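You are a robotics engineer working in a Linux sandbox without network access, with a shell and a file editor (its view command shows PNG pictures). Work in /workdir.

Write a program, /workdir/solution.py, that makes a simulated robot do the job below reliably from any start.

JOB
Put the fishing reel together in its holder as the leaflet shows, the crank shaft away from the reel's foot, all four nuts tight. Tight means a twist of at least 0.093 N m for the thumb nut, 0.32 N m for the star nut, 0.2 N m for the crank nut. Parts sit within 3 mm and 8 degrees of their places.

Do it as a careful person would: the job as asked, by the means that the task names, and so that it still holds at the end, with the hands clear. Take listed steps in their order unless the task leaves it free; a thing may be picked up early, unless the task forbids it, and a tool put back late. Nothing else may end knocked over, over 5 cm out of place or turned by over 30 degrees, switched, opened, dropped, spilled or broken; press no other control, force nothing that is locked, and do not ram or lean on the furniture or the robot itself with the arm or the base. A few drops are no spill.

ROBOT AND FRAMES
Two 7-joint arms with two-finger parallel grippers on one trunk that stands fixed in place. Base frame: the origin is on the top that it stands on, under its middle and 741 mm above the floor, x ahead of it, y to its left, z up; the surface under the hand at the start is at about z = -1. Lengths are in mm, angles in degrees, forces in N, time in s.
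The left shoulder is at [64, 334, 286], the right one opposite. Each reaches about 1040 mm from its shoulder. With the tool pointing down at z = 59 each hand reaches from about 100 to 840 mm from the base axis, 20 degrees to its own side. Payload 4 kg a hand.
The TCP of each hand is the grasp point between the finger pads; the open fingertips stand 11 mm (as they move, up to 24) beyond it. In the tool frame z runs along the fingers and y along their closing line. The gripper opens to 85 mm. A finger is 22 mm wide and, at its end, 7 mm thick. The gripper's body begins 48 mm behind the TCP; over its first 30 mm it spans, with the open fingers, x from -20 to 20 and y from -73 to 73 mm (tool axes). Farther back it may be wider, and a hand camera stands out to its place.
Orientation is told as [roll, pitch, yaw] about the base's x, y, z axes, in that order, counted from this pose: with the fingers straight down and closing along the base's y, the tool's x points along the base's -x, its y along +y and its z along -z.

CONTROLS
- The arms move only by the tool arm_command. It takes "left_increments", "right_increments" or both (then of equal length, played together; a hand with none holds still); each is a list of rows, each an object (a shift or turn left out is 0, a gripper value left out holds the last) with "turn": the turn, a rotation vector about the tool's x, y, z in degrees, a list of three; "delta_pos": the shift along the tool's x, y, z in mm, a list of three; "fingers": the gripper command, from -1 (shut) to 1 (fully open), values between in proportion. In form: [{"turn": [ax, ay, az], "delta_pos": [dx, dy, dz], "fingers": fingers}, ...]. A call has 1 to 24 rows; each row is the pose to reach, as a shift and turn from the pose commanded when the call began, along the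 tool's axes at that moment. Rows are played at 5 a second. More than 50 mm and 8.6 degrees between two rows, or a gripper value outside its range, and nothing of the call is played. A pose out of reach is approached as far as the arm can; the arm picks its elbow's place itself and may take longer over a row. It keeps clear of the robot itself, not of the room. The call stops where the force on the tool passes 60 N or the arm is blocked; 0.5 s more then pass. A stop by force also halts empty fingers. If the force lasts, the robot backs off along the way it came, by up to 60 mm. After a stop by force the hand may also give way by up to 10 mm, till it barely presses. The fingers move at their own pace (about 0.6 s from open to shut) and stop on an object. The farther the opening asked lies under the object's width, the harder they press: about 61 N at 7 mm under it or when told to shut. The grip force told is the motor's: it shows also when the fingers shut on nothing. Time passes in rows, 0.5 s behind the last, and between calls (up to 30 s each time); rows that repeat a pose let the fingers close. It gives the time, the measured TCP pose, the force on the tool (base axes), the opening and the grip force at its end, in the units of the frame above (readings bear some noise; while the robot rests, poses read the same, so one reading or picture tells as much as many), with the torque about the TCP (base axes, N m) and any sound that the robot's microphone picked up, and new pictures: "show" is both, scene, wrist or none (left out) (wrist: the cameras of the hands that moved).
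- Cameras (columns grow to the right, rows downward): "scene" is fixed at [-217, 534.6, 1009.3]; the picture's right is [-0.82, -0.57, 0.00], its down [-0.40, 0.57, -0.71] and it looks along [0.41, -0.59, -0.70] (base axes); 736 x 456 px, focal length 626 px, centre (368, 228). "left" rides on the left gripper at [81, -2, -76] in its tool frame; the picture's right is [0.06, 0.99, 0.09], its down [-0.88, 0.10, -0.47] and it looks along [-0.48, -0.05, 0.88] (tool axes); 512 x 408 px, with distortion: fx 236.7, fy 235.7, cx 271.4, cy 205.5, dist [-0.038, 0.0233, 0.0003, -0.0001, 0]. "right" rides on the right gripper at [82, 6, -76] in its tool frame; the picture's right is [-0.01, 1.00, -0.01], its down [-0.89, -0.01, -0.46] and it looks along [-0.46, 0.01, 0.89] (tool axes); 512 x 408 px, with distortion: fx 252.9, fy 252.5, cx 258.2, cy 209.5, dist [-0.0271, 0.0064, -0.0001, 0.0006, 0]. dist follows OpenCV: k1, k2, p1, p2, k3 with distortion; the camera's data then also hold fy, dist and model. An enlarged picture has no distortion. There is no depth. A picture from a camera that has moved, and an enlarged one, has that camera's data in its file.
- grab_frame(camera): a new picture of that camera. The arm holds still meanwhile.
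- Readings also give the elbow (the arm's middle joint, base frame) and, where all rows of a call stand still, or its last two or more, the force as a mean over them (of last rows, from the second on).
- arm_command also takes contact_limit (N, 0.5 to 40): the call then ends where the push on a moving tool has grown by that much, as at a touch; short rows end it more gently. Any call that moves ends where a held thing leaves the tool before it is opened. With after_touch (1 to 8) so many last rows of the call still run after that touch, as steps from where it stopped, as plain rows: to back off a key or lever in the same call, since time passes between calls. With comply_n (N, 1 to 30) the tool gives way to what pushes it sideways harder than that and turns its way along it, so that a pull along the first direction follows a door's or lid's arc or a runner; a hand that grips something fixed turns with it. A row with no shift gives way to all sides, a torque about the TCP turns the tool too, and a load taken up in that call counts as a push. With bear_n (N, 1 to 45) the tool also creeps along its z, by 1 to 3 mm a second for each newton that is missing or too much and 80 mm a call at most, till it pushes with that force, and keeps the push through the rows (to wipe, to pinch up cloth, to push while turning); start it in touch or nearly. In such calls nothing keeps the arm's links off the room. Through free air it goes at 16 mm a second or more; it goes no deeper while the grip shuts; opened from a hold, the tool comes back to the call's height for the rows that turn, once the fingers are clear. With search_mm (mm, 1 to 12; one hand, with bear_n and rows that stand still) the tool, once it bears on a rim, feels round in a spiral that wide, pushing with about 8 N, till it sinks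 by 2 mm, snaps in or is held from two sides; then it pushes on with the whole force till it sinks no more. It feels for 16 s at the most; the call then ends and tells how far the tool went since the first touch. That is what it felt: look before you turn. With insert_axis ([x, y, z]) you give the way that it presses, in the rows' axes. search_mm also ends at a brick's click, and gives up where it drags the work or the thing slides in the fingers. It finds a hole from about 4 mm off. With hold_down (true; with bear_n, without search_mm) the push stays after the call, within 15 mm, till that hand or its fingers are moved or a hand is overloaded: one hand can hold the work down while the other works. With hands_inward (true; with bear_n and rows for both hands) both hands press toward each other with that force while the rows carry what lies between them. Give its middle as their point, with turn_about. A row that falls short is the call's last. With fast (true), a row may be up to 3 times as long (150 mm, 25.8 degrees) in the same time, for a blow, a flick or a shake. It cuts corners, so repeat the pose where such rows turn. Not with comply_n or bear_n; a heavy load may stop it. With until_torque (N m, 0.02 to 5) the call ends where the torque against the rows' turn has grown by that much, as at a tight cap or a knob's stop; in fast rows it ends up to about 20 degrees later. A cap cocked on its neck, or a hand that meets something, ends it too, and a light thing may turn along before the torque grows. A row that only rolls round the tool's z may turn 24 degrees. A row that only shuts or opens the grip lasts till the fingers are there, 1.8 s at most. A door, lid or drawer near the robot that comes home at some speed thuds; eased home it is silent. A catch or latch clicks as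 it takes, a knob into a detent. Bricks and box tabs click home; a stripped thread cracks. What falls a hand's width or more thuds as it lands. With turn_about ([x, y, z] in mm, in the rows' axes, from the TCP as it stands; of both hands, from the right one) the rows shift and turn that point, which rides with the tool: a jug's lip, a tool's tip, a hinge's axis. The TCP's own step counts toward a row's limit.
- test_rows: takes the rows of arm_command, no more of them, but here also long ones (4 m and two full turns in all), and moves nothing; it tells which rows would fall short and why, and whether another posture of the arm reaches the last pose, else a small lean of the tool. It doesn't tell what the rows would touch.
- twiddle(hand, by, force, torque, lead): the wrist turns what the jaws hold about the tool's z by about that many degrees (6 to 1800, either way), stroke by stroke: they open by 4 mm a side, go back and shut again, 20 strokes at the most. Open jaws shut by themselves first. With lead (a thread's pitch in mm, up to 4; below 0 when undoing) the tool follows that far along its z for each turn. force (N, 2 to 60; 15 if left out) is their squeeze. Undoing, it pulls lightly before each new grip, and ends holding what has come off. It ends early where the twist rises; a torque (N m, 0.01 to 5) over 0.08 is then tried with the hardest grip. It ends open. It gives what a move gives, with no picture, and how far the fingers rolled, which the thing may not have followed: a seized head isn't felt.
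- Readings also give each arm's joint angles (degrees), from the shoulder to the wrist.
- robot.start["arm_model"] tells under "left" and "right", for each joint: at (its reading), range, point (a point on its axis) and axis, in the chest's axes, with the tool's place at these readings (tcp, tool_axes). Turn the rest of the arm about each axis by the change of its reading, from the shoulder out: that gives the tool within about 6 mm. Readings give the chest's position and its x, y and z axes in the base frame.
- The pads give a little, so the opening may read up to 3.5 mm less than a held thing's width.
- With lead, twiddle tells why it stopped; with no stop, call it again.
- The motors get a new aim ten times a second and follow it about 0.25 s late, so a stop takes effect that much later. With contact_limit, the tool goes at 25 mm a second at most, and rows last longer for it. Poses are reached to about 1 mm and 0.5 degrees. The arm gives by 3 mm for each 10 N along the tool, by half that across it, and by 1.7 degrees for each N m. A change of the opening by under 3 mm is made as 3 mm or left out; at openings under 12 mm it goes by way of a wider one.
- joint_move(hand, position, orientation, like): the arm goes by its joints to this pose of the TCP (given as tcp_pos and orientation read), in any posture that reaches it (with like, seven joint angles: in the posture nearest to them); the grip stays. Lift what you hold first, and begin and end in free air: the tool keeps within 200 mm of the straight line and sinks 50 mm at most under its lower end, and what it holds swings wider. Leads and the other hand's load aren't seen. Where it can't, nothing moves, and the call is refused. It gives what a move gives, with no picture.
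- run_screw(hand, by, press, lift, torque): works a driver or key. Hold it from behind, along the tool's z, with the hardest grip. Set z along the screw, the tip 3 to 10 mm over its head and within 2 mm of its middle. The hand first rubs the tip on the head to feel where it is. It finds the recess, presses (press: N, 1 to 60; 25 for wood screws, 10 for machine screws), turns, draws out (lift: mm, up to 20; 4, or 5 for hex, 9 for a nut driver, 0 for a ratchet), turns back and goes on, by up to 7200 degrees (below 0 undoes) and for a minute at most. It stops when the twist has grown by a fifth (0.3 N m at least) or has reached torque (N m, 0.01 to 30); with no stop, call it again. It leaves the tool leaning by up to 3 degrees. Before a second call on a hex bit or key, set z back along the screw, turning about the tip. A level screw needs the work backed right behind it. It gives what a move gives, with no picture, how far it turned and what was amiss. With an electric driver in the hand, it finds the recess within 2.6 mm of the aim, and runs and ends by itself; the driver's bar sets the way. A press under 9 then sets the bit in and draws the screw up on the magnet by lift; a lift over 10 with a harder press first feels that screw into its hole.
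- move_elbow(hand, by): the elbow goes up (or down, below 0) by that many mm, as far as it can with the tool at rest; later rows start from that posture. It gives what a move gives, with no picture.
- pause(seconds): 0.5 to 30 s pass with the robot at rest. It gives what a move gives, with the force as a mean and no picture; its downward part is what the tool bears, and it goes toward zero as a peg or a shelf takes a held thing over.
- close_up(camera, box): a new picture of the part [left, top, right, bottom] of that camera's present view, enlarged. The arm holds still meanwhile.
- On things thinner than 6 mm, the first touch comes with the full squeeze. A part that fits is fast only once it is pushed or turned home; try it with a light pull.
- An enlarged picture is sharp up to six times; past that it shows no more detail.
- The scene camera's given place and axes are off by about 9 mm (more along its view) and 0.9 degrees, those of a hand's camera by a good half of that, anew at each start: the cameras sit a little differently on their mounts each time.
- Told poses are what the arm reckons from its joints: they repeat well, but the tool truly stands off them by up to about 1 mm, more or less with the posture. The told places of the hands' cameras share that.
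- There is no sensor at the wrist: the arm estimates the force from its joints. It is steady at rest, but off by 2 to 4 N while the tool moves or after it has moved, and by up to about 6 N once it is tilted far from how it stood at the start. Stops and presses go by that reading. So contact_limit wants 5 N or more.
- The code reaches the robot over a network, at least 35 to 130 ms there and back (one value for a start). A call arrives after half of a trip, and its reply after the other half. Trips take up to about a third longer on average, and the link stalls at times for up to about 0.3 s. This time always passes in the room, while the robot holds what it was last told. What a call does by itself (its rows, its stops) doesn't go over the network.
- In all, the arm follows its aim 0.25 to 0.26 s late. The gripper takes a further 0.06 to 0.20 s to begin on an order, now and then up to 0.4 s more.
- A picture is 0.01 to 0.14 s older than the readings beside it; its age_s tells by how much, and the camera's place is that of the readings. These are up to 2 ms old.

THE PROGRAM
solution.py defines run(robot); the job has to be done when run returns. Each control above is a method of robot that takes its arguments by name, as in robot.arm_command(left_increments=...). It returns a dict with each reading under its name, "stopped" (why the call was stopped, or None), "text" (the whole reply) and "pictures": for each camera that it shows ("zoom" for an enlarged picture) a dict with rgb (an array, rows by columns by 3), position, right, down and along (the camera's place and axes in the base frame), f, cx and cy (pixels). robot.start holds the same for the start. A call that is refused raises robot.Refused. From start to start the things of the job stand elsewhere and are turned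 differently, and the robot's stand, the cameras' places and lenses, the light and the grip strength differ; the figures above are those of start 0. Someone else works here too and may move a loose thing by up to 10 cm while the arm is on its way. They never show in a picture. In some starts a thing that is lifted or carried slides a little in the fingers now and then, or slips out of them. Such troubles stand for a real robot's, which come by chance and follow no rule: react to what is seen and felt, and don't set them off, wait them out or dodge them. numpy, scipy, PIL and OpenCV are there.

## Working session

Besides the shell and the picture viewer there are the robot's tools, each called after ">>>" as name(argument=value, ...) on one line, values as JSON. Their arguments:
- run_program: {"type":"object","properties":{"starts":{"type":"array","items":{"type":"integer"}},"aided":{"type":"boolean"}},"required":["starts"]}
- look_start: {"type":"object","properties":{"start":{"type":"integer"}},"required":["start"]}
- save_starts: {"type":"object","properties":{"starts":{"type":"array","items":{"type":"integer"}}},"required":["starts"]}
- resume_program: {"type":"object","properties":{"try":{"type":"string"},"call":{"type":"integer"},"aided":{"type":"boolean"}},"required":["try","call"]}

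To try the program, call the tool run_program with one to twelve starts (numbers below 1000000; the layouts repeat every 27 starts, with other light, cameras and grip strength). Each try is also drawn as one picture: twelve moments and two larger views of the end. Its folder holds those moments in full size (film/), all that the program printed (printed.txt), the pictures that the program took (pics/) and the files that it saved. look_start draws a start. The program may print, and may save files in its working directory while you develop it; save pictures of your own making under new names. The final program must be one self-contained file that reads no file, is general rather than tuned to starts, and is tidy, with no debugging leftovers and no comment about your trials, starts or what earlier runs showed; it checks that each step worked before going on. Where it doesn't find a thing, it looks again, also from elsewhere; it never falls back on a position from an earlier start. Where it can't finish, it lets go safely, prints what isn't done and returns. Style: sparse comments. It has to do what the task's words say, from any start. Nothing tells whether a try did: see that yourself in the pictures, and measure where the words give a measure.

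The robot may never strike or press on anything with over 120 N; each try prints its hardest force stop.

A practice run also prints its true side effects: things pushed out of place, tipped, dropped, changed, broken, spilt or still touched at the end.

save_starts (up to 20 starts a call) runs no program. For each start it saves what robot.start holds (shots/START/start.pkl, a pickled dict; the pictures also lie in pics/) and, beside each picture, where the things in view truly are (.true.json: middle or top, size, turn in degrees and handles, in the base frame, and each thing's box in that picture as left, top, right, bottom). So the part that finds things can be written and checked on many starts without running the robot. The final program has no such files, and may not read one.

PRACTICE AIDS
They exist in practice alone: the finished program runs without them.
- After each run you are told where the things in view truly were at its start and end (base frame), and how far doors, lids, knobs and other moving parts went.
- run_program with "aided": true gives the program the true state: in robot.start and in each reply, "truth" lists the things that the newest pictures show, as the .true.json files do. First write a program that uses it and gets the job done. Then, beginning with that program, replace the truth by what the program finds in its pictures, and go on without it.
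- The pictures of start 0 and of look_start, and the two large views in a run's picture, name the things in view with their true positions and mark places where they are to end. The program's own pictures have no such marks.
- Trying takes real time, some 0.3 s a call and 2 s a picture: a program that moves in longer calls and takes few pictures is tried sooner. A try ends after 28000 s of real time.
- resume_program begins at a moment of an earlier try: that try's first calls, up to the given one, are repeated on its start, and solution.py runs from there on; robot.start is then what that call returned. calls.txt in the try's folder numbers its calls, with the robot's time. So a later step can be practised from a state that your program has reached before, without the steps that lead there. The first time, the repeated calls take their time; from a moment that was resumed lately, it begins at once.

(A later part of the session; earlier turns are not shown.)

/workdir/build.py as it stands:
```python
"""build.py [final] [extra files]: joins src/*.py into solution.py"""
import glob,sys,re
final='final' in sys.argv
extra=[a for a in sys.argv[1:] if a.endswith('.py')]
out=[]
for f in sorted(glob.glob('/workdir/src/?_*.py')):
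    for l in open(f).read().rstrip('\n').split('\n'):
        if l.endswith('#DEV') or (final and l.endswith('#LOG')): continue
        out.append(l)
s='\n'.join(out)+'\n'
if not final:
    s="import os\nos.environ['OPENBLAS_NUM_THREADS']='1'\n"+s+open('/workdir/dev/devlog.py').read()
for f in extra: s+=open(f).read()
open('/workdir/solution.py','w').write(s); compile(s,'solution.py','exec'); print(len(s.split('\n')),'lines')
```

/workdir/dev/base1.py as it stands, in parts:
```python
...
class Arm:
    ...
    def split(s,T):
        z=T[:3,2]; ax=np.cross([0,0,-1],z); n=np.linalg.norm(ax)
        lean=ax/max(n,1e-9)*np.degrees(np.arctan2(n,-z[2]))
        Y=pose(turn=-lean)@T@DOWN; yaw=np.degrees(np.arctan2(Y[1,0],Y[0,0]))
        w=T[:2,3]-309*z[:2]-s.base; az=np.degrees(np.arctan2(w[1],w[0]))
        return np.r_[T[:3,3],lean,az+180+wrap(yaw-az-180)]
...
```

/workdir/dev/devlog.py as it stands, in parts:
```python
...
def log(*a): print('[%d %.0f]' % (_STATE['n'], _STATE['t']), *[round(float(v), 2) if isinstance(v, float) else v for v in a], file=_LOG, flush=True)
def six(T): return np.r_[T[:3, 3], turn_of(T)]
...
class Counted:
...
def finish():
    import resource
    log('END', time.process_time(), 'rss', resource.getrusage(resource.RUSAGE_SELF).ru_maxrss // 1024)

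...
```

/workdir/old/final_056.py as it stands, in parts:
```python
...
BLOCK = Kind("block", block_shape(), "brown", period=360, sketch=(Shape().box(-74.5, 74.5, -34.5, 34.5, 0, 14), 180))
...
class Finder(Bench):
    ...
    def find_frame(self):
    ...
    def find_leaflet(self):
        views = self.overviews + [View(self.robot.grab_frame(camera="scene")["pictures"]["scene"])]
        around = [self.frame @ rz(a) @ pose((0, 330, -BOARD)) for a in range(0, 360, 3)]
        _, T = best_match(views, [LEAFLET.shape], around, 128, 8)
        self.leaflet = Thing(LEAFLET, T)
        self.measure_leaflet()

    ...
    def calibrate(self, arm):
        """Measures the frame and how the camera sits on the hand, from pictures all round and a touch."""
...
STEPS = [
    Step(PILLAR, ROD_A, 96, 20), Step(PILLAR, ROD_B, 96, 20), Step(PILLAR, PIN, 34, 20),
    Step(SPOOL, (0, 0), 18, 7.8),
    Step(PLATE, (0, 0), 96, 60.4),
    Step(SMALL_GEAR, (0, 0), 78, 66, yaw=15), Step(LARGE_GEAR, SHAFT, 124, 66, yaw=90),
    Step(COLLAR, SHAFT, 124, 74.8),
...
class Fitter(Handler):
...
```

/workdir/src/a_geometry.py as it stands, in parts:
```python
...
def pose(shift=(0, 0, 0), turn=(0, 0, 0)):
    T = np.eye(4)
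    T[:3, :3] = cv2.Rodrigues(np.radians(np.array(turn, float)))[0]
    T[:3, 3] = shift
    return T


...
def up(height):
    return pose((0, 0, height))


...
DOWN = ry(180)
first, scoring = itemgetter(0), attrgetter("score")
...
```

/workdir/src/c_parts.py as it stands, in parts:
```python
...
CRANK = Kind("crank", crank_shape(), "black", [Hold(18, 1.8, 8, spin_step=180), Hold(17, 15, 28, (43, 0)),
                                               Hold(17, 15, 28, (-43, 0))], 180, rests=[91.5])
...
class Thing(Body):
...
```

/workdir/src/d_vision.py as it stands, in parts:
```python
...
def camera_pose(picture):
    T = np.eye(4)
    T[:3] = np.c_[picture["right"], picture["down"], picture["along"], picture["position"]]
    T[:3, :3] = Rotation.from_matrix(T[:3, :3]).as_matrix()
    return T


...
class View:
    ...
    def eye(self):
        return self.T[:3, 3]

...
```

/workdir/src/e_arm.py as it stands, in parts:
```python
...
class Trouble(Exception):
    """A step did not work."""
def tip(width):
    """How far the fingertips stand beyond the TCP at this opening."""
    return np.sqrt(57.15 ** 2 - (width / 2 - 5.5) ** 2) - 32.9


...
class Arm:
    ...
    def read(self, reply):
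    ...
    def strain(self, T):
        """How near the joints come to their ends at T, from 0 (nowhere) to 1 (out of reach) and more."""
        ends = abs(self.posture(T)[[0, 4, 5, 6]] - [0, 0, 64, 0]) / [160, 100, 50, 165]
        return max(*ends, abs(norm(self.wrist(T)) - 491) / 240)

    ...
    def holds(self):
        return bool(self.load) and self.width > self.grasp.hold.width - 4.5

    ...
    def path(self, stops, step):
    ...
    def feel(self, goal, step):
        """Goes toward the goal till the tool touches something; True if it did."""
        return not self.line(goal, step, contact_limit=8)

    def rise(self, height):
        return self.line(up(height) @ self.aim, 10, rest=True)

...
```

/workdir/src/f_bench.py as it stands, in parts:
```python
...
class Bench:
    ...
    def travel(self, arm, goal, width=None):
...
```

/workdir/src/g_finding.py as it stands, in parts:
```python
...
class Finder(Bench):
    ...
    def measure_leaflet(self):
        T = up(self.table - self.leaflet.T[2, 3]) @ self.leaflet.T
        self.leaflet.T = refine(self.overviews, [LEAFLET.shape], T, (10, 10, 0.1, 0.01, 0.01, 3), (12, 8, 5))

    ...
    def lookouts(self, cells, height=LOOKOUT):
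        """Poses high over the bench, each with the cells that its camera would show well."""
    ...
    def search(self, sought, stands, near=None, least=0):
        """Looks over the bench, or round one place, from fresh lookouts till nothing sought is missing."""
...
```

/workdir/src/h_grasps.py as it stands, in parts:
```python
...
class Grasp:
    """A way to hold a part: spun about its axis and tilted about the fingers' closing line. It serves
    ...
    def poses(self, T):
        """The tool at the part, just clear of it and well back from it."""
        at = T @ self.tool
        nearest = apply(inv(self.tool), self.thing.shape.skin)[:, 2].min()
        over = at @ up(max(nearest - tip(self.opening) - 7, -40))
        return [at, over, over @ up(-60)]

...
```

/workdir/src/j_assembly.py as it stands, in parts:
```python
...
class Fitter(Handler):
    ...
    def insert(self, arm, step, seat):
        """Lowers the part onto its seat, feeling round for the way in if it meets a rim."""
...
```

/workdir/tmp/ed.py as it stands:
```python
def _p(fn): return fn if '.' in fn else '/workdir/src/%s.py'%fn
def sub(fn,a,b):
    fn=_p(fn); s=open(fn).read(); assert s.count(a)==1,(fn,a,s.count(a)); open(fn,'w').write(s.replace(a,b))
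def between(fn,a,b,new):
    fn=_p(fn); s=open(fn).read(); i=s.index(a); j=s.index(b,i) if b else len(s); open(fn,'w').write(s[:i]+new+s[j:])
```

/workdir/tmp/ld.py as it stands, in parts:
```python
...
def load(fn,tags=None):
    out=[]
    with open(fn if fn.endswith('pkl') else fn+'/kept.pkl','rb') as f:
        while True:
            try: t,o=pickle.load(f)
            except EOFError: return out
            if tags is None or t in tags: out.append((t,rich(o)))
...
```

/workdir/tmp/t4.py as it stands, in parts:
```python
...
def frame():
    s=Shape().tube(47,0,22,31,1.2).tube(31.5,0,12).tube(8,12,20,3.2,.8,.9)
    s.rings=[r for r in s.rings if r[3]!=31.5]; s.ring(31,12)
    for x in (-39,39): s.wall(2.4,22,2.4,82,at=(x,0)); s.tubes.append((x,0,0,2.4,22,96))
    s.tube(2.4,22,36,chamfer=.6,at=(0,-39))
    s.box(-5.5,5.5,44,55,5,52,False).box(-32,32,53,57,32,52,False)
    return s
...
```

```bash
cd /workdir; cat > tmp/h252.py <<'EOF'
import sys,pickle,json,glob,re,numpy as np
sys.path.insert(0,'/workdir/src')
from j_assembly import *
np.set_printoptions(precision=2,suppress=True,linewidth=200)
s=pickle.load(open('/workdir/shots/252/start.pkl','rb'))
for t in json.load(open('/workdir/shots/252/pics/000_scene.true.json')).get('things',[]) if isinstance(json.load(open('/workdir/shots/252/pics/000_scene.true.json')),dict) else json.load(open('/workdir/shots/252/pics/000_scene.true.json')): print({k:v for k,v in t.items() if k in('name','centre','size')})
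M={}
for n in('left','right'):
    turn = Rotation.from_euler("xyz", s[n + "_orientation"], degrees=True)
    T = pose(s[n + "_tcp_pos"], turn.as_rotvec(degrees=True)) @ DOWN
    M[n]=inv(T)@camera_pose(s['pictures'][n]); print(n,M[n][:3,3],M[n][:3,2], s['arm_model'][n]['point'][0])
fs=sorted(glob.glob('/workdir/runs/056_start252/pics/*.json'),key=lambda f:int(re.findall(r'/(\d+)_[a-z]+\.json',f)[0]))
for f in fs:
    n=int(re.findall(r'/(\d+)_[a-z]+\.json',f)[0]); j=json.load(open(f))
    if n in (267,488,559,746,863,913,1002,1113,1212,1339,1515,2053,2249,2824,1129,1231):
        j={k:np.array(v) for k,v in j.items()}
        for a in M:
            T=camera_pose(j)@inv(M[a])
            if T[2,2]<-.998: print(n,a,T[:3,3],'tip z (w18)',T[2,3]-tip(18))
th=Thing(CRANK,np.eye(4)); g=Grasp(None,th,CRANK.holds[0],0,0); print([p[2,3]-tip(18) for p in g.poses(th.T)])
EOF
python3 tmp/h252.py; sed -n 1,140p runs/056_start252/calls.txt | awk '{printf "%s:%s:%s ", $1,$2,substr($4,1,3)}'
```

```text
{'name': 'spacer pillar', 'centre': [443.0, -89.0, 12.0], 'size': [12.0, 12.0, 40.0]}
{'name': 'spacer pillar', 'centre': [482.0, 56.0, 12.0], 'size': [12.0, 12.0, 40.0]}
{'name': 'spacer pillar', 'centre': [489.0, 239.0, 12.0], 'size': [12.0, 12.0, 40.0]}
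{'name': 'line spool', 'centre': [450.0, -203.0, 27.0], 'size': [56.0, 56.0, 70.0]}
{'name': 'bridge plate', 'centre': [381.0, 344.0, 24.0], 'size': [94.0, 94.0, 64.0]}
{'name': 'large gear', 'centre': [120.0, -236.0, -3.0], 'size': [33.0, 33.0, 9.0]}
{'name': 'drag collar', 'centre': [194.0, -106.0, 2.0], 'size': [26.0, 26.0, 19.0]}
{'name': 'gear cover', 'centre': [391.0, -369.0, 6.0], 'size': [94.0, 94.0, 27.0]}
{'name': 'double crank', 'centre': [257.0, -171.0, 8.0], 'size': [103.0, 18.0, 31.0]}
{'name': 'thumb nut', 'centre': [525.0, 54.0, -1.0], 'size': [18.0, 18.0, 14.0]}
{'name': 'thumb nut', 'centre': [261.0, 92.0, -1.0], 'size': [18.0, 18.0, 14.0]}
{'name': 'star nut', 'centre': [459.0, 9.0, -2.0], 'size': [48.0, 42.0, 12.0]}
{'name': 'crank nut', 'centre': [343.0, 96.0, 1.0], 'size': [20.0, 20.0, 17.0]}
{'name': 'leaflet', 'centre': [661.0, 64.0, 125.0], 'size': [420.0, 193.0, 265.0]}
{'name': 'fishing line carton', 'centre': [717.0, -491.0, 32.0], 'size': [300.0, 160.0, 80.0]}
{'name': 'reel frame', 'centre': [357.0, -43.0, 56.0], 'size': [94.0, 104.0, 96.0]}
left [ 83.28  -6.39 -78.  ] [-0.35 -0.05  0.93] [60.0, 330.0, -128.3]
right [ 79.4   -2.04 -78.4 ] [-0.5   0.05  0.87] [60.0, -330.0, -128.3]
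267 left [488.9  238.83  40.04] tip z (w18) 15.897714372921705
488 right [218.42 197.96  22.21] tip z (w18) -1.92844451915051
559 right [237.77 178.29  22.37] tip z (w18) -1.7755264173697114
863 right [ 372.95 -198.14   21.03] tip z (w18) -3.1102772721235468
913 left [ 194.34 -104.76   26.3 ] tip z (w18) 2.156829750506752
1002 right [260.59  92.08  24.09] tip z (w18) -0.05215195050279675
1113 right [524.58  54.33  24.59] tip z (w18) 0.4448438082422328
1129 right [352.53 -80.77 128.59] tip z (w18) 104.44306298681062
1212 right [459.23   9.07  21.78] tip z (w18) -2.3622513671545917
1231 right [326.74 -43.53 139.2 ] tip z (w18) 115.05636822036519
1339 left [ 257.24 -171.71   57.4 ] tip z (w18) 33.25397002476442
1515 left [ 226.58 -202.84   27.01] tip z (w18) 2.865634194074225
2053 right [ 451.76 -244.89   57.32] tip z (w18) 33.178749736392724
2249 right [ 452.12 -262.07   57.18] tip z (w18) 33.03599158595987
2824 right [ 428.75 -201.33   26.52] tip z (w18) 2.380500331263768
[np.float64(1.8000000000000007), np.float64(37.034427613838666), np.float64(97.03442761383866)]
1:0.1:gra 2:0.1:gra 3:1.9:arm 4:1.9:clo 5:2.0:clo 6:2.1:clo 7:2.3:clo 8:4.1:arm 9:4.1:clo 10:4.2:clo 11:4.3:clo 12:12.4:joi 13:20.2:joi 14:21.2:arm 15:27.0:joi 16:28.0:arm 17:29.1:arm 18:29.2:clo 19:29.3:clo 20:29.4:clo 21:29.5:clo 22:30.6:arm 23:35.8:joi 24:36.8:arm 25:37.9:arm 26:38.0:clo 27:38.1:clo 28:38.2:clo 29:38.4:clo 30:38.5:gra 31:41.3:arm 32:46.0:joi 33:47.0:arm 34:48.1:arm 35:49.3:arm 36:50.8:joi 37:52.2:joi 38:53.7:joi 39:54.7:arm 40:55.9:arm 41:55.9:clo 42:56.0:clo 43:57.2:arm 44:58.3:arm 45:58.4:clo 46:58.5:clo 47:59.5:arm 48:63.0:joi 49:64.0:arm 50:65.2:arm 51:65.2:clo 52:65.3:clo 53:66.3:arm 54:70.2:joi 55:71.1:arm 56:72.3:arm 57:72.3:clo 58:72.4:clo 59:73.4:arm 60:77.2:joi 61:78.2:arm 62:79.4:arm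 63:79.4:clo 64:79.5:clo 65:80.5:arm 66:82.4:joi 67:83.4:arm 68:84.5:arm 69:84.8:clo 70:84.8:clo 71:86.2:arm 72:87.4:arm 73:87.4:clo 74:87.5:clo 75:90.3:arm 76:91.7:arm 77:92.9:arm 78:97.8:arm 79:99.0:arm 80:101.9:arm 81:103.7:arm 82:104.9:arm 83:106.6:joi 84:108.1:joi 85:110.2:joi 86:112.4:joi 87:114.0:joi 88:114.9:arm 89:116.1:arm 90:117.1:arm 91:121.7:joi 92:124.1:joi 93:125.5:joi 94:126.6:joi 95:127.8:arm 96:129.0:arm 97:129.1:clo 98:129.1:clo 99:130.3:arm 100:131.5:arm 101:131.5:clo 102:131.6:clo 103:132.6:arm 104:136.2:joi 105:137.1:arm 106:138.3:arm 107:138.3:clo 108:138.4:clo 109:139.4:arm 110:143.3:joi 111:144.4:arm 112:145.6:arm 113:145.7:clo 114:145.7:clo 115:146.7:arm 116:150.5:joi 117:151.4:arm 118:152.8:arm 119:152.9:clo 120:152.9:clo 121:153.9:arm 122:155.8:joi 123:156.8:arm 124:157.9:arm 125:158.0:clo 126:158.1:clo 127:159.4:arm 128:160.6:arm 129:160.7:clo 130:160.7:clo 131:163.6:arm 132:165.7:arm 133:167.6:arm 134:172.2:arm 135:173.3:arm 136:176.3:arm 137:178.1:arm 138:180.0:arm 139:181.7:joi 140:183.1:joi 
```

```bash
cd /workdir; cat > dev/x21.py <<'EOF'

def run(robot):
    robot = Counted(robot)
    b = Fitter(robot, [BLOCK] + [step.kind for step in STEPS])
    b.find_frame()
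    b.find_leaflet()
    log('before', b.frame[:3, 3], b.table)
    for arm in b.arms:
        b.calibrate(arm)
        log('after', arm.name, b.frame[:3, 3], b.table, six(arm.correction))
    finish()
    raise RuntimeError('experiment over')
EOF
python3 build.py dev/x21.py
```

```text
2395 lines
```

>>> run_program(starts=[252], aided=true)

```text
start 252: the program crashed; ended at 176 s after 137 calls; force stops 0; side effects: none; picture: runs/058_start252/film.png
truly, at the start (base frame, mm): spacer pillar middle [443.0, -89.0, 12.0], turned -162.0 degrees; spacer pillar middle [482.0, 56.0, 12.0], turned -97.0 degrees; spacer pillar middle [489.0, 239.0, 12.0], turned 121.0 degrees; line spool middle [450.0, -203.0, 27.0], turned 140.0 degrees; bridge plate middle [381.0, 344.0, 24.0], turned -16.0 degrees; large gear middle [120.0, -236.0, -3.0], turned -59.0 degrees; drag collar middle [194.0, -106.0, 2.0], turned -24.0 degrees; gear cover middle [391.0, -369.0, 6.0], turned -75.0 degrees; double crank middle [257.0, -171.0, 8.0], turned 47.0 degrees; thumb nut middle [525.0, 54.0, -1.0], turned 83.0 degrees; thumb nut middle [261.0, 92.0, -1.0], turned 82.0 degrees; star nut middle [459.0, 9.0, -2.0], turned 88.0 degrees; crank nut middle [343.0, 96.0, 1.0], turned -64.0 degrees; leaflet middle [661.0, 64.0, 125.0], turned -80.0 degrees; fishing line carton middle [717.0, -491.0, 32.0], turned -91.0 degrees; reel frame middle [357.0, -43.0, 56.0], turned -85.0 degrees
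truly, at the end (base frame, mm): spacer pillar middle [443.0, -89.0, 12.0], turned -162.0 degrees; spacer pillar middle [482.0, 56.0, 12.0], turned -97.0 degrees; spacer pillar middle [489.0, 239.0, 12.0], turned 121.0 degrees; line spool middle [450.0, -203.0, 27.0], turned 140.0 degrees; bridge plate middle [381.0, 344.0, 24.0], turned -16.0 degrees; small gear middle [219.0, 198.0, -2.0], turned 77.0 degrees; large gear middle [120.0, -236.0, -3.0], turned -59.0 degrees; drag collar middle [194.0, -106.0, 2.0], turned -24.0 degrees; gear cover middle [391.0, -369.0, 6.0], turned -75.0 degrees; double crank middle [257.0, -171.0, 8.0], turned 47.0 degrees; thumb nut middle [525.0, 54.0, -1.0], turned 83.0 degrees; thumb nut middle [261.0, 92.0, -1.0], turned 82.0 degrees; star nut middle [459.0, 9.0, -2.0], turned 88.0 degrees; crank nut middle [343.0, 96.0, 1.0], turned -64.0 degrees; reel frame middle [357.0, -44.0, 56.0], turned -85.0 degrees; spool block middle [417.0, 162.0, 5.0], turned -86.0 degrees
Traceback (most recent call last):
  File "solution.py", line 2394, in run
    raise RuntimeError('experiment over')
RuntimeError: experiment over
```

```bash
cd /workdir; cp old/final_056.py solution.py; ls runs | tail -3; grep -v "hop\|TRUE" runs/058_start252/log.txt; sed -n '75,82p;131,137p' runs/058_start252/calls.txt; grep -h "touch left\|touch right" runs/05[145]_*/log.txt | head -60
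```

```text
056_start257
056_start258
058_start252
[5 2]   frame? left [339.86 -51.17  12.  ] 0.53 0.44
[6 2]   frame? left [ 380.4  -363.16   12.  ] 0.2 0.23
[7 2]   frame? left [720.8  338.64  12.  ] 0.18 0.18
[10 4]   frame? right [ 393.86 -380.46   12.  ] 0.24 0.28
[11 4]   frame? right [628.74 -53.74  12.  ] 0.14 0.16
[19 29]   frame? left [344.95 -31.76  12.  ] 0.58 0.54
[20 29]   frame? left [ 375.69 -326.21   12.  ] 0.24 0.21
[21 29]   frame? left [722.41 103.29  12.  ] 0.1 0.1
[27 38]   frame? right [ 392.15 -360.39   12.  ] 0.17 0.2
[28 38]   frame? right [363.09 -43.75  12.  ] 0.69 0.56
[29 38]   frame? right [639.9  -58.49  12.  ] 0.19 0.18
[30 38]   leaflet 0.23 [654.68  55.74  -4.     0.     0.   -80.05]
[30 38] before [361.64 -41.26  12.  ] -4
[74 88]   calibrated left [-10.52  -2.3   -0.01   0.05  -0.02   0.87   2.13   4.59   4.34  -0.5    0.27   0.13] 0.59
[78 98]     > stopped in row 21 (left hand): TOUCH
[80 103]     > stopped in row 12 (left hand): TOUCH
[80 103]   touch left -4.14 0.0 [-0.4 -0.7  0.6]
[81 104] after left [351.11 -43.56   7.85] -8.15 [ 2.44  3.15  8.22 -0.5   0.27  0.13]
[130 161]   calibrated right [ 0.26 -0.15  0.01  0.01  0.05  0.22  4.54  2.07  1.08  0.58  0.65 -0.59] 0.69
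[134 171]     > stopped in row 18 (right hand): TOUCH
[136 174]     > stopped in row 10 (right hand): TOUCH
[136 174]   touch right 0.4 0.0 [1.2 1.9 2.1]
[137 176] after right [351.37 -43.7    8.25] -7.75 [ 4.54  2.27  0.73  0.58  0.65 -0.59]
[137 176] END 7.49 rss 200
75 91.1 s arm_command
76 92.5 s arm_command
77 93.6 s arm_command
78 98.4 s arm_command
79 99.6 s arm_command
80 102.8 s arm_command
81 104.5 s arm_command
82 105.7 s arm_command
131 164.3 s arm_command
132 165.3 s arm_command
133 166.4 s arm_command
134 170.6 s arm_command
135 171.8 s arm_command
136 174.4 s arm_command
137 176.2 s arm_command
[81 104]   touch left 1.14 0.0 [-0.8  0.9  1.6]
[134 175]   touch right -0.62 0.0 [-1.  -0.2 -1.1]
[78 105]   touch left -4.76 0.0 [0.1 0.7 0.2]
[133 178]   touch right -0.28 0.0 [-0.3  0.5  0.1]
[78 102]   touch left -0.08 0.0 [-1.5  0.5  1.9]
[133 172]   touch right 0.0 0.0 [-0.6  0.2 -0.9]
[83 106]   touch left -4.9 0.0 [-0.4  0.   1.6]
[140 180]   touch right 0.36 0.0 [-0.4 -0.7 -1. ]
[85 113]   touch left -2.34 0.0 [-0.4  0.2  1.8]
[143 190]   touch right -0.14 0.0 [ 1.4 -1.  -0.1]
[82 110]   touch left 0.12 0.0 [ 0.4 -0.7 -0.5]
[138 186]   touch right -0.49 0.0 [0.5 0.1 0.2]
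[78 107]   touch left -1.58 0.0 [0.9 0.5 1.1]
[136 186]   touch right -0.17 0.0 [-0.4  0.7 -0.4]
[81 105]   touch left -4.4 0.0 [ 0.5 -0.8  0.4]
[136 181]   touch right -0.11 0.0 [ 0.7  1.  -0.2]
[82 108]   touch left 2.65 0.0 [ 0.2 -0.7  2. ]
[137 180]   touch right 0.36 0.0 [0.7 0.3 1. ]
[139 182]   touch right 3.06 0.0 [-2.1 -1.2  2.2]
[74 97]   touch left -5.21 0.0 [-0.1  0.2  1.3]
[133 174]   touch right -0.22 0.0 [ 0.7 -0.2  2.3]
[80 101]   touch left -2.04 0.0 [-0.1  0.7  1.7]
[135 172]   touch right -0.21 0.0 [-1.  -1.2  1.3]
[79 105]   touch left -5.47 0.0 [-0.3  2.   1. ]
[134 180]   touch right 0.02 0.0 [-0.7 -2.5 -0.4]
[140 188]   touch right 1.31 0.0 [-0.5 -0.3  1.1]
[143 179]   touch right -5.72 0.0 [0.1 1.1 0.8]
[79 101]   touch left 2.97 0.0 [-1.9  0.2  1. ]
[134 171]   touch right 0.66 0.0 [-0.7 -0.3  1.4]
[75 103]   touch left 0.16 0.0 [-1.2  0.5  2.8]
[132 181]   touch right -0.14 0.0 [-2.3  0.4  1.1]
[77 98]   touch left 2.86 0.0 [-1.1  0.   0.2]
[79 107]   touch left -1.43 0.0 [ 1.4  1.3 -0.1]
[135 184]   touch right 0.7 0.0 [-1.1  1.3 -0.2]
[79 108]   touch left 4.43 0.0 [-0.3  0.   3.3]
[136 190]   touch right -0.58 0.0 [-0.5  0.   0.1]
[136 187]   touch right 2.1 0.0 [-0.7  0.2 -1.4]
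[80 110]   touch left -5.12 0.0 [1.2 1.1 1.6]
[137 192]   touch right 0.18 0.0 [-1.6  1.2  0.7]
[75 102]   touch left -0.99 0.0 [-1.3 -1.4  1.9]
[131 179]   touch right -0.31 0.0 [-1.6  0.   3.3]
[81 106]   touch left -1.19 0.0 [1.1 0.4 0.5]
[135 178]   touch right -0.35 0.0 [-0.7  0.4  0.2]
[81 105]   touch left -3.45 0.0 [-0.2  1.4  5. ]
[135 176]   touch right 0.02 0.0 [-1.3  1.3 -0.6]
[139 187]   touch right 2.27 0.0 [ 0.4 -0.4 -1. ]
[81 100]   touch left 0.58 0.0 [-1.2 -1.4  0.8]
[134 171]   touch right 0.1 0.0 [ 0.6 -2.1 -0.3]
[80 102]   touch left -4.91 0.0 [1.3 1.3 1.4]
[135 177]   touch right 0.24 0.0 [0.7 0.  1.4]
[79 101]   touch left -0.1 0.0 [-1.1  0.   0.6]
[134 173]   touch right 0.08 0.0 [-0.1 -0.6  1. ]
[83 112]   touch left -4.49 0.0 [ 0.8 -1.3  2. ]
[139 188]   touch right -0.25 0.0 [-1.7 -0.1  3.5]
```

```bash
cd /workdir; python3 - <<'EOF'
import glob,re,collections
rows=collections.Counter(); first=collections.Counter()
for f in sorted(glob.glob('runs/0[345]*_start*/log.txt')):
    L=open(f).read().split('\n')
    for i,l in enumerate(L):
        if 'calibrated' in l:
            n=int(l[1:].split()[0]); seg=[x for x in L[i+1:i+14] if x and int(x[1:].split()[0])<=n+10 and 'hop' not in x]
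            t=[int(re.search(r'row (\d+)',x).group(1)) for x in seg if 'TOUCH' in x]
            ok=any('touch ' in x for x in seg)
            rows[t[1] if len(t)>1 else 'none%d'%len(t)]+=1
            if t: first[t[0]]+=1
            if not ok: print(f,l[:30],t)
print(rows); print(sorted(first.items()))
EOF
grep -n "feel(" src/*.py
```

```text
runs/030_start70/log.txt [78 99]   calibrated left [-2. [21]
runs/030_start76/log.txt [76 101]   calibrated left [ 7 [18]
runs/031_start91/log.txt [77 93]   calibrated left [ 6. [18]
runs/031_start97/log.txt [80 96]   calibrated left [  3 [23]
runs/032_start120/log.txt [126 167]   calibrated right [ [19]
runs/033_start173/log.txt [76 91]   calibrated left [-11 [19]
runs/033_start177/log.txt [79 95]   calibrated left [ 3. [19]
runs/033_start183/log.txt [129 162]   calibrated right [ [20]
runs/036_start196/log.txt [135 166]   calibrated right [ []
runs/036_start198/log.txt [75 88]   calibrated left [-3. [21]
runs/039_start200/log.txt [77 93]   calibrated left [-3. [19]
runs/039_start201/log.txt [125 163]   calibrated right [ [20]
runs/039_start223/log.txt [134 172]   calibrated right [ []
runs/039_start250/log.txt [98 128]   calibrated left [ 3 [22]
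runs/044_start210/log.txt [130 157]   calibrated right [ [19]
runs/051_start227/log.txt [77 95]   calibrated left [-2. [18]
runs/054_start231/log.txt [79 99]   calibrated left [-0. [19]
runs/054_start232/log.txt [79 91]   calibrated left [ 1. [23]
runs/054_start235/log.txt [126 156]   calibrated right [ [20]
runs/055_start238/log.txt [74 96]   calibrated left [-0. [19]
runs/055_start243/log.txt [77 98]   calibrated left [-5. [18]
Counter({12: 130, 10: 23, 11: 20, 'none1': 19, 'none0': 2})
[(16, 3), (17, 14), (18, 43), (19, 67), (20, 25), (21, 25), (22, 10), (23, 5)]
src/e_arm.py:214:    def feel(self, goal, step):
src/g_finding.py:242:        if arm.feel(up(-14) @ T, 2) and arm.rise(4) and arm.feel(up(-8) @ arm.aim, 0.7):
src/i_handling.py:56:        if arm.feel(at, 3):
src/i_handling.py:120:        if not arm.feel(up(5) @ T, 4):
src/i_handling.py:121:            arm.feel(up(-8) @ T, 1)
src/i_handling.py:184:                arm.feel(up(self.table - arm.aim[2, 3]) @ arm.aim, 4)
src/j_assembly.py:84:                if arm.feel(held(height, offset), pace):
src/j_assembly.py:155:        if arm.feel(self.working_pose(step, yaw, step.seat + 1.5), 3):
```

```bash
cd /workdir; python3 - <<'EOF'
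import sys; sys.path.insert(0,'tmp')
from ed import sub,between
between('g_finding','''        T = min(rods, key=arm.strain)
''','''    def lookouts(''','''        for T in sorted(rods, key=arm.strain):
            if max(arm.strain(up(30) @ T), arm.strain(T)) > 0.97:
                continue
            self.travel(arm, up(30) @ T, 0)
            touched = arm.feel(up(-30) @ T, 2.6) and arm.rise(4) and arm.feel(up(-16) @ arm.aim, 0.7)
            error = arm.T[2, 3] - T[2, 3]
            log('  touch', arm.name, error, touched, arm.width, arm.force)  #LOG
            arm.rise(30 - min(error, 0))
            if touched:
                self.frame, self.height_felt = up(error) @ self.frame, True
                for each in self.arms:
                    each.correction = inv(each.mount) @ up(-error) @ each.mount @ each.correction
                return

''')
sub('g_finding','''            self.calibrate(arm)
        self.measure_leaflet()
''','''            self.calibrate(arm)
        if not self.height_felt:
            raise Trouble("the fingers did not find the frame's rods")
        self.measure_leaflet()
''')
EOF
grep -n "class Finder" -A12 src/g_finding.py; grep -n "class Bench" -A22 src/f_bench.py; sed -n 140,186p src/g_finding.py
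```

```text
122:class Finder(Bench):
123-    def __init__(self, robot, wanted):
124-        super().__init__(robot)
125-        self.wanted, self.overviews, self.stands, self.decoys = wanted, [], [], []
126-
127-    def cells(self):
128-        points = lattice(600, CELL) + (self.frame[:3, 3] * FLAT if self.reel else [300, 0, 0]) + self.table * Z
129-        if not self.leaflet:
130-            return points[(points[:, 0] > 0) & (points[:, 0] < 500)]
131-        depth = self.leaflet.local(points)[:, 1]
132-        points = points[(depth > -700) & (depth < (140 if self.cartons else -60))]
133-        for carton in self.cartons:
134-            points = points[carton.shape.distance(carton.local(points + 50 * Z)) > -CELL / 2]
14:class Bench:
15-    """What is known to stand on the bench, and safe ways for the arms among it."""
16-
17-    def __init__(self, robot):
18-        self.robot = robot
19-        self.arms = [Arm(robot, "left"), Arm(robot, "right")]
20-        self.table = -4
21-        self.trunk = [Body(MAST, np.eye(4))] + [Body(COLUMN, pose(arm.shoulder)) for arm in self.arms]
22-        self.holder = self.leaflet = self.frame = None
23-        self.reel, self.loose, self.cartons = [], [], []
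24-        self.cruise = LOOKOUT - 25
25-
26-    def other(self, arm):
27-        return self.arms[arm is self.arms[0]]
28-
29-    @property
30-    def reel_top(self):
31-        return max(part.T[2, 3] + part.kind.height for part in self.reel)
32-
33-    def on_reel(self, thing):
34-        return norm((thing.middle - self.frame[:3, 3]) * FLAT) < 62
35-
36-    def bodies(self, without=()):
        cells = cells[view.shows(cells)]
        if len(cells) > 12:
            view.grey = arm.grey = np.median(sample(view.smooth, view.project(cells)), axis=0)
        self.overviews = self.overviews[:30] + [view]
        return view

    def sight_frame(self, arm):
        """Blue things in the arm's view, rated by how well they pass for the frame on its square holder."""
        wide, shapes = self.overview(arm), [DISH, HOLDER.shape]
        _, _, stats, middles = cv2.connectedComponentsWithStats(wide.colours["blue"].astype(np.uint8))
        for i in 1 + np.argsort(-stats[1:, 4])[:3]:
            spot = wide.on_level(middles[i], self.table + BOARD + 12) - 12 * Z
            if stats[i, 4] > 150 and norm(spot) < 900:
                view = arm.look(spot + 20 * Z, 130)
                _, T = best_match([view], shapes, [pose(spot) @ rz(a) for a in range(0, 90, 5)], 32, 4)
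                T = refine([view], shapes, T, (8, 8, 10, 0.7, 0.7, 4), (7, 4, 2))
                score, T = best_match([view], shapes, [T], 0, 2.5)
                log('  frame?', arm.name, spot, score, _)  #LOG
                yield score, T

    def find_frame(self):
        sightings = []
        for arm in self.arms:
            arm.line(up(390 - arm.aim[2, 3]) @ arm.aim, 30, OPEN, rest=True)
            sightings += self.sight_frame(arm)
        for arm in self.arms:
            T = arm.placed([np.clip(arm.coordinates(arm.aim)[0], -20, 20), 270, 400, 0, 0, 0, 0])
            arm.reach(T, arm.posture(T))
        for (azimuth, yaw), arm in product(((-25, 125), (-25, -125), (30, -125), (30, 125)), self.arms):
            if len(self.overviews) > 3 and max((score for score, _ in sightings), default=0) > 0.45:
                break
            self.travel(arm, arm.placed([arm.side * azimuth, 260, 390, 0, 0, 0, arm.side * yaw]))
            sightings += self.sight_frame(arm)
        score, T = max(sightings, key=first, default=(0, None))
        if score < 0.32:
            raise Trouble("the reel frame was not found")
        self.frame = pose(T[:3, 3] * FLAT + (self.table + BOARD) * Z) @ rz(bearing(T[:, 0]))
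        self.reel, self.holder = [Thing(FRAME, np.eye(4))], Thing(HOLDER, self.frame)

    def find_leaflet(self):
        views = self.overviews + [View(self.robot.grab_frame(camera="scene")["pictures"]["scene"])]
        around = [self.frame @ rz(a) @ pose((0, 330, -BOARD)) for a in range(0, 360, 3)]
        _, T = best_match(views, [LEAFLET.shape], around, 128, 8)
        log('  leaflet', _, six(T))  #LOG
        self.leaflet = Thing(LEAFLET, T)
        self.measure_leaflet()
```

```bash
cd /workdir; python3 - <<'EOF'
import sys; sys.path.insert(0,'tmp')
from ed import sub,between
sub('g_finding','arm.feel(up(-30) @ T, 2.6)','arm.feel(up(-22) @ T, 2.2)')
sub('g_finding','''self.decoys = wanted, [], [], []
''','''self.decoys = wanted, [], [], []
        self.height_felt = False
''')
EOF
sed -i 's/    raise RuntimeError(.experiment over.)/    raise RuntimeError("%.2f" % b.table)/' dev/x21.py; python3 build.py dev/x21.py
```

```text
2400 lines
```

>>> run_program(starts=[252,232,235,243,196,250], aided=true)

```text
start 252: the program crashed; ended at 175 s after 136 calls; force stops 0; side effects: none; picture: runs/059_start252/film.png
truly, at the start (base frame, mm): spacer pillar middle [443.0, -89.0, 12.0], turned -162.0 degrees; spacer pillar middle [482.0, 56.0, 12.0], turned -97.0 degrees; spacer pillar middle [489.0, 239.0, 12.0], turned 121.0 degrees; line spool middle [450.0, -203.0, 27.0], turned 140.0 degrees; bridge plate middle [381.0, 344.0, 24.0], turned -16.0 degrees; large gear middle [120.0, -236.0, -3.0], turned -59.0 degrees; drag collar middle [194.0, -106.0, 2.0], turned -24.0 degrees; gear cover middle [391.0, -369.0, 6.0], turned -75.0 degrees; double crank middle [257.0, -171.0, 8.0], turned 47.0 degrees; thumb nut middle [525.0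, 54.0, -1.0], turned 83.0 degrees; thumb nut middle [261.0, 92.0, -1.0], turned 82.0 degrees; star nut middle [459.0, 9.0, -2.0], turned 88.0 degrees; crank nut middle [343.0, 96.0, 1.0], turned -64.0 degrees; leaflet middle [661.0, 64.0, 125.0], turned -80.0 degrees; fishing line carton middle [717.0, -491.0, 32.0], turned -91.0 degrees; reel frame middle [357.0, -43.0, 56.0], turned -85.0 degrees
truly, at the end (base frame, mm): spacer pillar middle [443.0, -89.0, 12.0], turned -162.0 degrees; spacer pillar middle [482.0, 56.0, 12.0], turned -97.0 degrees; spacer pillar middle [489.0, 239.0, 12.0], turned 121.0 degrees; line spool middle [450.0, -203.0, 27.0], turned 140.0 degrees; bridge plate middle [381.0, 344.0, 24.0], turned -16.0 degrees; small gear middle [219.0, 198.0, -2.0], turned 77.0 degrees; large gear middle [120.0, -236.0, -3.0], turned -59.0 degrees; drag collar middle [194.0, -106.0, 2.0], turned -24.0 degrees; gear cover middle [391.0, -369.0, 6.0], turned -75.0 degrees; double crank middle [257.0, -171.0, 8.0], turned 47.0 degrees; thumb nut middle [525.0, 54.0, -1.0], turned 83.0 degrees; thumb nut middle [261.0, 92.0, -1.0], turned 82.0 degrees; star nut middle [459.0, 9.0, -2.0], turned 88.0 degrees; crank nut middle [343.0, 96.0, 1.0], turned -64.0 degrees; reel frame middle [357.0, -43.0, 56.0], turned -85.0 degrees; spool block middle [417.0, 162.0, 5.0], turned -86.0 degrees
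Traceback (most recent call last):
  File "solution.py", line 2399, in run
    raise RuntimeError("%.2f" % b.table)
RuntimeError: -7.60

start 232: the program crashed; ended at 179 s after 143 calls; force stops 0; side effects: none; picture: runs/059_start232/film.png
truly, at the start (base frame, mm): spacer pillar middle [431.0, -34.0, 11.0], turned 148.0 degrees; spacer pillar middle [465.0, -197.0, 11.0], turned -141.0 degrees; spacer pillar middle [256.0, -447.0, 11.0], turned -77.0 degrees; line spool middle [366.0, -48.0, 30.0], turned -89.0 degrees; bridge plate middle [221.0, -19.0, 23.0], turned -114.0 degrees; small gear middle [180.0, -368.0, -3.0], turned -58.0 degrees; large gear middle [489.0, -213.0, -5.0], turned -139.0 degrees; drag collar middle [173.0, -209.0, 0.0], turned 62.0 degrees; gear cover middle [466.0, -321.0, 4.0], turned -65.0 degrees; double crank middle [459.0, -542.0, 6.0], turned -88.0 degrees; thumb nut middle [244.0, -420.0, -2.0], turned 44.0 degrees; thumb nut middle [328.0, -184.0, -2.0], turned -81.0 degrees; star nut middle [145.0, -534.0, -3.0], turned 75.0 degrees; crank nut middle [334.0, -488.0, -1.0], turned 152.0 degrees; leaflet middle [644.0, -204.0, 123.0], turned -83.0 degrees; spool block middle [367.0, -83.0, 4.0], turned -89.0 degrees
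truly, at the end (base frame, mm): spacer pillar middle [431.0, -34.0, 11.0], turned 148.0 degrees; spacer pillar middle [465.0, -197.0, 11.0], turned -141.0 degrees; spacer pillar middle [256.0, -447.0, 11.0], turned -77.0 degrees; line spool middle [366.0, -48.0, 30.0], turned -89.0 degrees; bridge plate middle [221.0, -19.0, 23.0], turned -114.0 degrees; small gear middle [180.0, -368.0, -3.0], turned -58.0 degrees; large gear middle [489.0, -213.0, -5.0], turned -139.0 degrees; drag collar middle [173.0, -209.0, 0.0], turned 62.0 degrees; gear cover middle [466.0, -321.0, 4.0], turned -65.0 degrees; thumb nut middle [244.0, -420.0, -2.0], turned 44.0 degrees; thumb nut middle [328.0, -184.0, -2.0], turned -81.0 degrees; star nut middle [145.0, -534.0, -3.0], turned 75.0 degrees; crank nut middle [334.0, -488.0, -1.0], turned 152.0 degrees; reel frame middle [324.0, -312.0, 55.0], turned -86.0 degrees; spool block middle [367.0, -83.0, 4.0], turned -89.0 degrees; leaflet middle [644.0, -204.0, 123.0], turned -83.0 degrees
Traceback (most recent call last):
  File "solution.py", line 2399, in run
    raise RuntimeError("%.2f" % b.table)
RuntimeError: -9.63

start 235: the program crashed; ended at 173 s after 132 calls; force stops 0; side effects: none; picture: runs/059_start235/film.png
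truly, at the start (base frame, mm): spacer pillar middle [330.0, 345.0, 18.0], turned 24.0 degrees; spacer pillar middle [434.0, 50.0, 18.0], turned 172.0 degrees; spacer pillar middle [361.0, -75.0, 18.0], turned 67.0 degrees; line spool middle [523.0, 83.0, 33.0], turned -48.0 degrees; bridge plate middle [500.0, 367.0, 30.0], turned 159.0 degrees; small gear middle [407.0, 186.0, 4.0], turned 20.0 degrees; large gear middle [292.0, -238.0, 3.0], turned -36.0 degrees; drag collar middle [180.0, -141.0, 8.0], turned 94.0 degrees; gear cover middle [62.0, 189.0, 12.0], turned 120.0 degrees; double crank middle [211.0, -26.0, 14.0], turned 28.0 degrees; thumb nut middle [433.0, -12.0, 5.0], turned -23.0 degrees; thumb nut middle [348.0, 385.0, 5.0], turned 36.0 degrees; star nut middle [265.0, 261.0, 4.0], turned -151.0 degrees; crank nut middle [188.0, 76.0, 7.0], turned 75.0 degrees; leaflet middle [596.0, -95.0, 131.0], turned -137.0 degrees; reel frame middle [324.0, 99.0, 62.0], turned -137.0 degrees
truly, at the end (base frame, mm): spacer pillar middle [330.0, 345.0, 18.0], turned 24.0 degrees; spacer pillar middle [434.0, 50.0, 18.0], turned 172.0 degrees; spacer pillar middle [361.0, -75.0, 18.0], turned 67.0 degrees; line spool middle [523.0, 83.0, 33.0], turned -48.0 degrees; bridge plate middle [500.0, 367.0, 30.0], turned 159.0 degrees; small gear middle [407.0, 186.0, 4.0], turned 20.0 degrees; large gear middle [292.0, -238.0, 3.0], turned -36.0 degrees; drag collar middle [180.0, -141.0, 8.0], turned 94.0 degrees; gear cover middle [62.0, 189.0, 12.0], turned 120.0 degrees; double crank middle [211.0, -26.0, 14.0], turned 28.0 degrees; thumb nut middle [433.0, -12.0, 5.0], turned -23.0 degrees; thumb nut middle [348.0, 385.0, 5.0], turned 36.0 degrees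; star nut middle [265.0, 261.0, 4.0], turned -151.0 degrees; crank nut middle [188.0, 76.0, 7.0], turned 75.0 degrees; reel frame middle [324.0, 99.0, 62.0], turned -137.0 degrees; spool block middle [591.0, 195.0, 11.0], turned -125.0 degrees
Traceback (most recent call last):
  File "solution.py", line 2399, in run
    raise RuntimeError("%.2f" % b.table)
RuntimeError: -1.64

start 243: the program crashed; ended at 194 s after 142 calls; force stops 0; side effects: none; picture: runs/059_start243/film.png
truly, at the start (base frame, mm): spacer pillar middle [417.0, -141.0, 19.0], turned -127.0 degrees; spacer pillar middle [163.0, -73.0, 19.0], turned 52.0 degrees; spacer pillar middle [248.0, -304.0, 35.0], turned 94.0 degrees; line spool middle [486.0, -169.0, 34.0], turned 42.0 degrees; bridge plate middle [163.0, 57.0, 31.0], turned 72.0 degrees; small gear middle [390.0, -410.0, 5.0], turned 11.0 degrees; large gear middle [459.0, -372.0, 3.0], turned -25.0 degrees; drag collar middle [426.0, -182.0, 8.0], turned 129.0 degrees; gear cover middle [197.0, -419.0, 12.0], turned -9.0 degrees; double crank middle [182.0, -286.0, 14.0], turned 91.0 degrees; thumb nut middle [258.0, -153.0, 6.0], turned 73.0 degrees; thumb nut middle [311.0, -131.0, 6.0], turned -134.0 degrees; star nut middle [347.0, -467.0, 5.0], turned -44.0 degrees; crank nut middle [421.0, -512.0, 7.0], turned -19.0 degrees; spool block middle [427.0, -18.0, 12.0], turned -103.0 degrees; float carton middle [631.0, 185.0, 49.0], turned -86.0 degrees
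truly, at the end (base frame, mm): spacer pillar middle [417.0, -141.0, 19.0], turned -127.0 degrees; spacer pillar middle [163.0, -73.0, 19.0], turned 52.0 degrees; spacer pillar middle [248.0, -304.0, 35.0], turned 94.0 degrees; line spool middle [486.0, -169.0, 34.0], turned 42.0 degrees; bridge plate middle [163.0, 57.0, 31.0], turned 72.0 degrees; small gear middle [390.0, -410.0, 5.0], turned 11.0 degrees; large gear middle [459.0, -372.0, 3.0], turned -25.0 degrees; drag collar middle [426.0, -182.0, 8.0], turned 129.0 degrees; gear cover middle [197.0, -419.0, 12.0], turned -9.0 degrees; double crank middle [182.0, -286.0, 14.0], turned 91.0 degrees; thumb nut middle [258.0, -153.0, 6.0], turned 73.0 degrees; thumb nut middle [311.0, -131.0, 6.0], turned -134.0 degrees; star nut middle [347.0, -467.0, 5.0], turned -44.0 degrees; crank nut middle [421.0, -512.0, 7.0], turned -19.0 degrees; reel frame middle [322.0, -262.0, 63.0], turned -90.0 degrees; spool block middle [427.0, -18.0, 12.0], turned -103.0 degrees
Traceback (most recent call last):
  File "solution.py", line 2399, in run
    raise RuntimeError("%.2f" % b.table)
RuntimeError: -1.47

start 196: the program crashed; ended at 165 s after 135 calls; force stops 0; side effects: none; picture: runs/059_start196/film.png
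truly, at the start (base frame, mm): spacer pillar middle [378.0, -235.0, 11.0], turned 15.0 degrees; spacer pillar middle [358.0, -369.0, 11.0], turned -135.0 degrees; spacer pillar middle [79.0, -251.0, 11.0], turned -161.0 degrees; line spool middle [125.0, -192.0, 26.0], turned 63.0 degrees; bridge plate middle [149.0, -30.0, 23.0], turned 27.0 degrees; small gear middle [147.0, -321.0, -3.0], turned -114.0 degrees; large gear middle [264.0, 21.0, -5.0], turned -162.0 degrees; drag collar middle [259.0, -441.0, 0.0], turned 20.0 degrees; gear cover middle [198.0, -515.0, 4.0], turned -50.0 degrees; double crank middle [433.0, -513.0, 6.0], turned -39.0 degrees; thumb nut middle [247.0, -396.0, -2.0], turned -148.0 degrees; thumb nut middle [198.0, -413.0, -2.0], turned -76.0 degrees; star nut middle [429.0, -256.0, -3.0], turned 165.0 degrees; crank nut middle [137.0, -426.0, -1.0], turned 133.0 degrees; spool block middle [364.0, -85.0, 4.0], turned -137.0 degrees; fishing line carton middle [526.0, -764.0, 141.0], turned 180.0 degrees
truly, at the end (base frame, mm): spacer pillar middle [378.0, -235.0, 11.0], turned 15.0 degrees; spacer pillar middle [358.0, -369.0, 11.0], turned -135.0 degrees; spacer pillar middle [79.0, -251.0, 11.0], turned -161.0 degrees; line spool middle [125.0, -192.0, 26.0], turned 63.0 degrees; bridge plate middle [149.0, -30.0, 23.0], turned 27.0 degrees; small gear middle [147.0, -321.0, -3.0], turned -114.0 degrees; large gear middle [264.0, 21.0, -5.0], turned -162.0 degrees; drag collar middle [259.0, -441.0, 0.0], turned 20.0 degrees; gear cover middle [198.0, -515.0, 4.0], turned -50.0 degrees; double crank middle [433.0, -513.0, 6.0], turned -39.0 degrees; thumb nut middle [247.0, -396.0, -2.0], turned -148.0 degrees; thumb nut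 middle [198.0, -413.0, -2.0], turned -76.0 degrees; star nut middle [429.0, -256.0, -3.0], turned 165.0 degrees; crank nut middle [137.0, -426.0, -1.0], turned 133.0 degrees; reel frame middle [244.0, -263.0, 55.0], turned -95.0 degrees; spool block middle [364.0, -85.0, 4.0], turned -137.0 degrees
Traceback (most recent call last):
  File "solution.py", line 2399, in run
    raise RuntimeError("%.2f" % b.table)
RuntimeError: -9.63

start 250: the program crashed; ended at 220 s after 161 calls; force stops 0; side effects: none; picture: runs/059_start250/film.png
truly, at the start (base frame, mm): spacer pillar middle [378.0, -235.0, 11.0], turned 15.0 degrees; spacer pillar middle [358.0, -369.0, 11.0], turned -135.0 degrees; spacer pillar middle [79.0, -251.0, 11.0], turned -161.0 degrees; line spool middle [125.0, -192.0, 26.0], turned 63.0 degrees; bridge plate middle [149.0, -30.0, 23.0], turned 28.0 degrees; small gear middle [147.0, -321.0, -3.0], turned -114.0 degrees; large gear middle [264.0, 22.0, -5.0], turned -162.0 degrees; drag collar middle [260.0, -441.0, 0.0], turned 20.0 degrees; gear cover middle [198.0, -515.0, 4.0], turned -50.0 degrees; double crank middle [433.0, -512.0, 6.0], turned -39.0 degrees; thumb nut middle [247.0, -396.0, -2.0], turned -148.0 degrees; thumb nut middle [198.0, -413.0, -2.0], turned -76.0 degrees; star nut middle [429.0, -256.0, -3.0], turned 165.0 degrees; crank nut middle [137.0, -426.0, -1.0], turned 133.0 degrees; spool block middle [364.0, -85.0, 4.0], turned -137.0 degrees; fishing line carton middle [526.0, -763.0, 141.0], turned -178.0 degrees
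truly, at the end (base frame, mm): spacer pillar middle [378.0, -235.0, 11.0], turned 15.0 degrees; spacer pillar middle [358.0, -369.0, 11.0], turned -135.0 degrees; spacer pillar middle [79.0, -251.0, 11.0], turned -161.0 degrees; line spool middle [125.0, -192.0, 26.0], turned 63.0 degrees; bridge plate middle [149.0, -30.0, 23.0], turned 28.0 degrees; small gear middle [147.0, -321.0, -3.0], turned -114.0 degrees; large gear middle [264.0, 22.0, -5.0], turned -162.0 degrees; drag collar middle [260.0, -441.0, 0.0], turned 20.0 degrees; gear cover middle [198.0, -515.0, 4.0], turned -50.0 degrees; double crank middle [433.0, -512.0, 6.0], turned -39.0 degrees; thumb nut middle [247.0, -396.0, -2.0], turned -148.0 degrees; thumb nut middle [198.0, -413.0, -2.0], turned -76.0 degrees; star nut middle [429.0, -256.0, -3.0], turned 165.0 degrees; crank nut middle [137.0, -426.0, -1.0], turned 133.0 degrees; reel frame middle [244.0, -263.0, 55.0], turned -95.0 degrees; spool block middle [364.0, -85.0, 4.0], turned -137.0 degrees
Traceback (most recent call last):
  File "solution.py", line 2399, in run
    raise RuntimeError("%.2f" % b.table)
RuntimeError: -9.34
```

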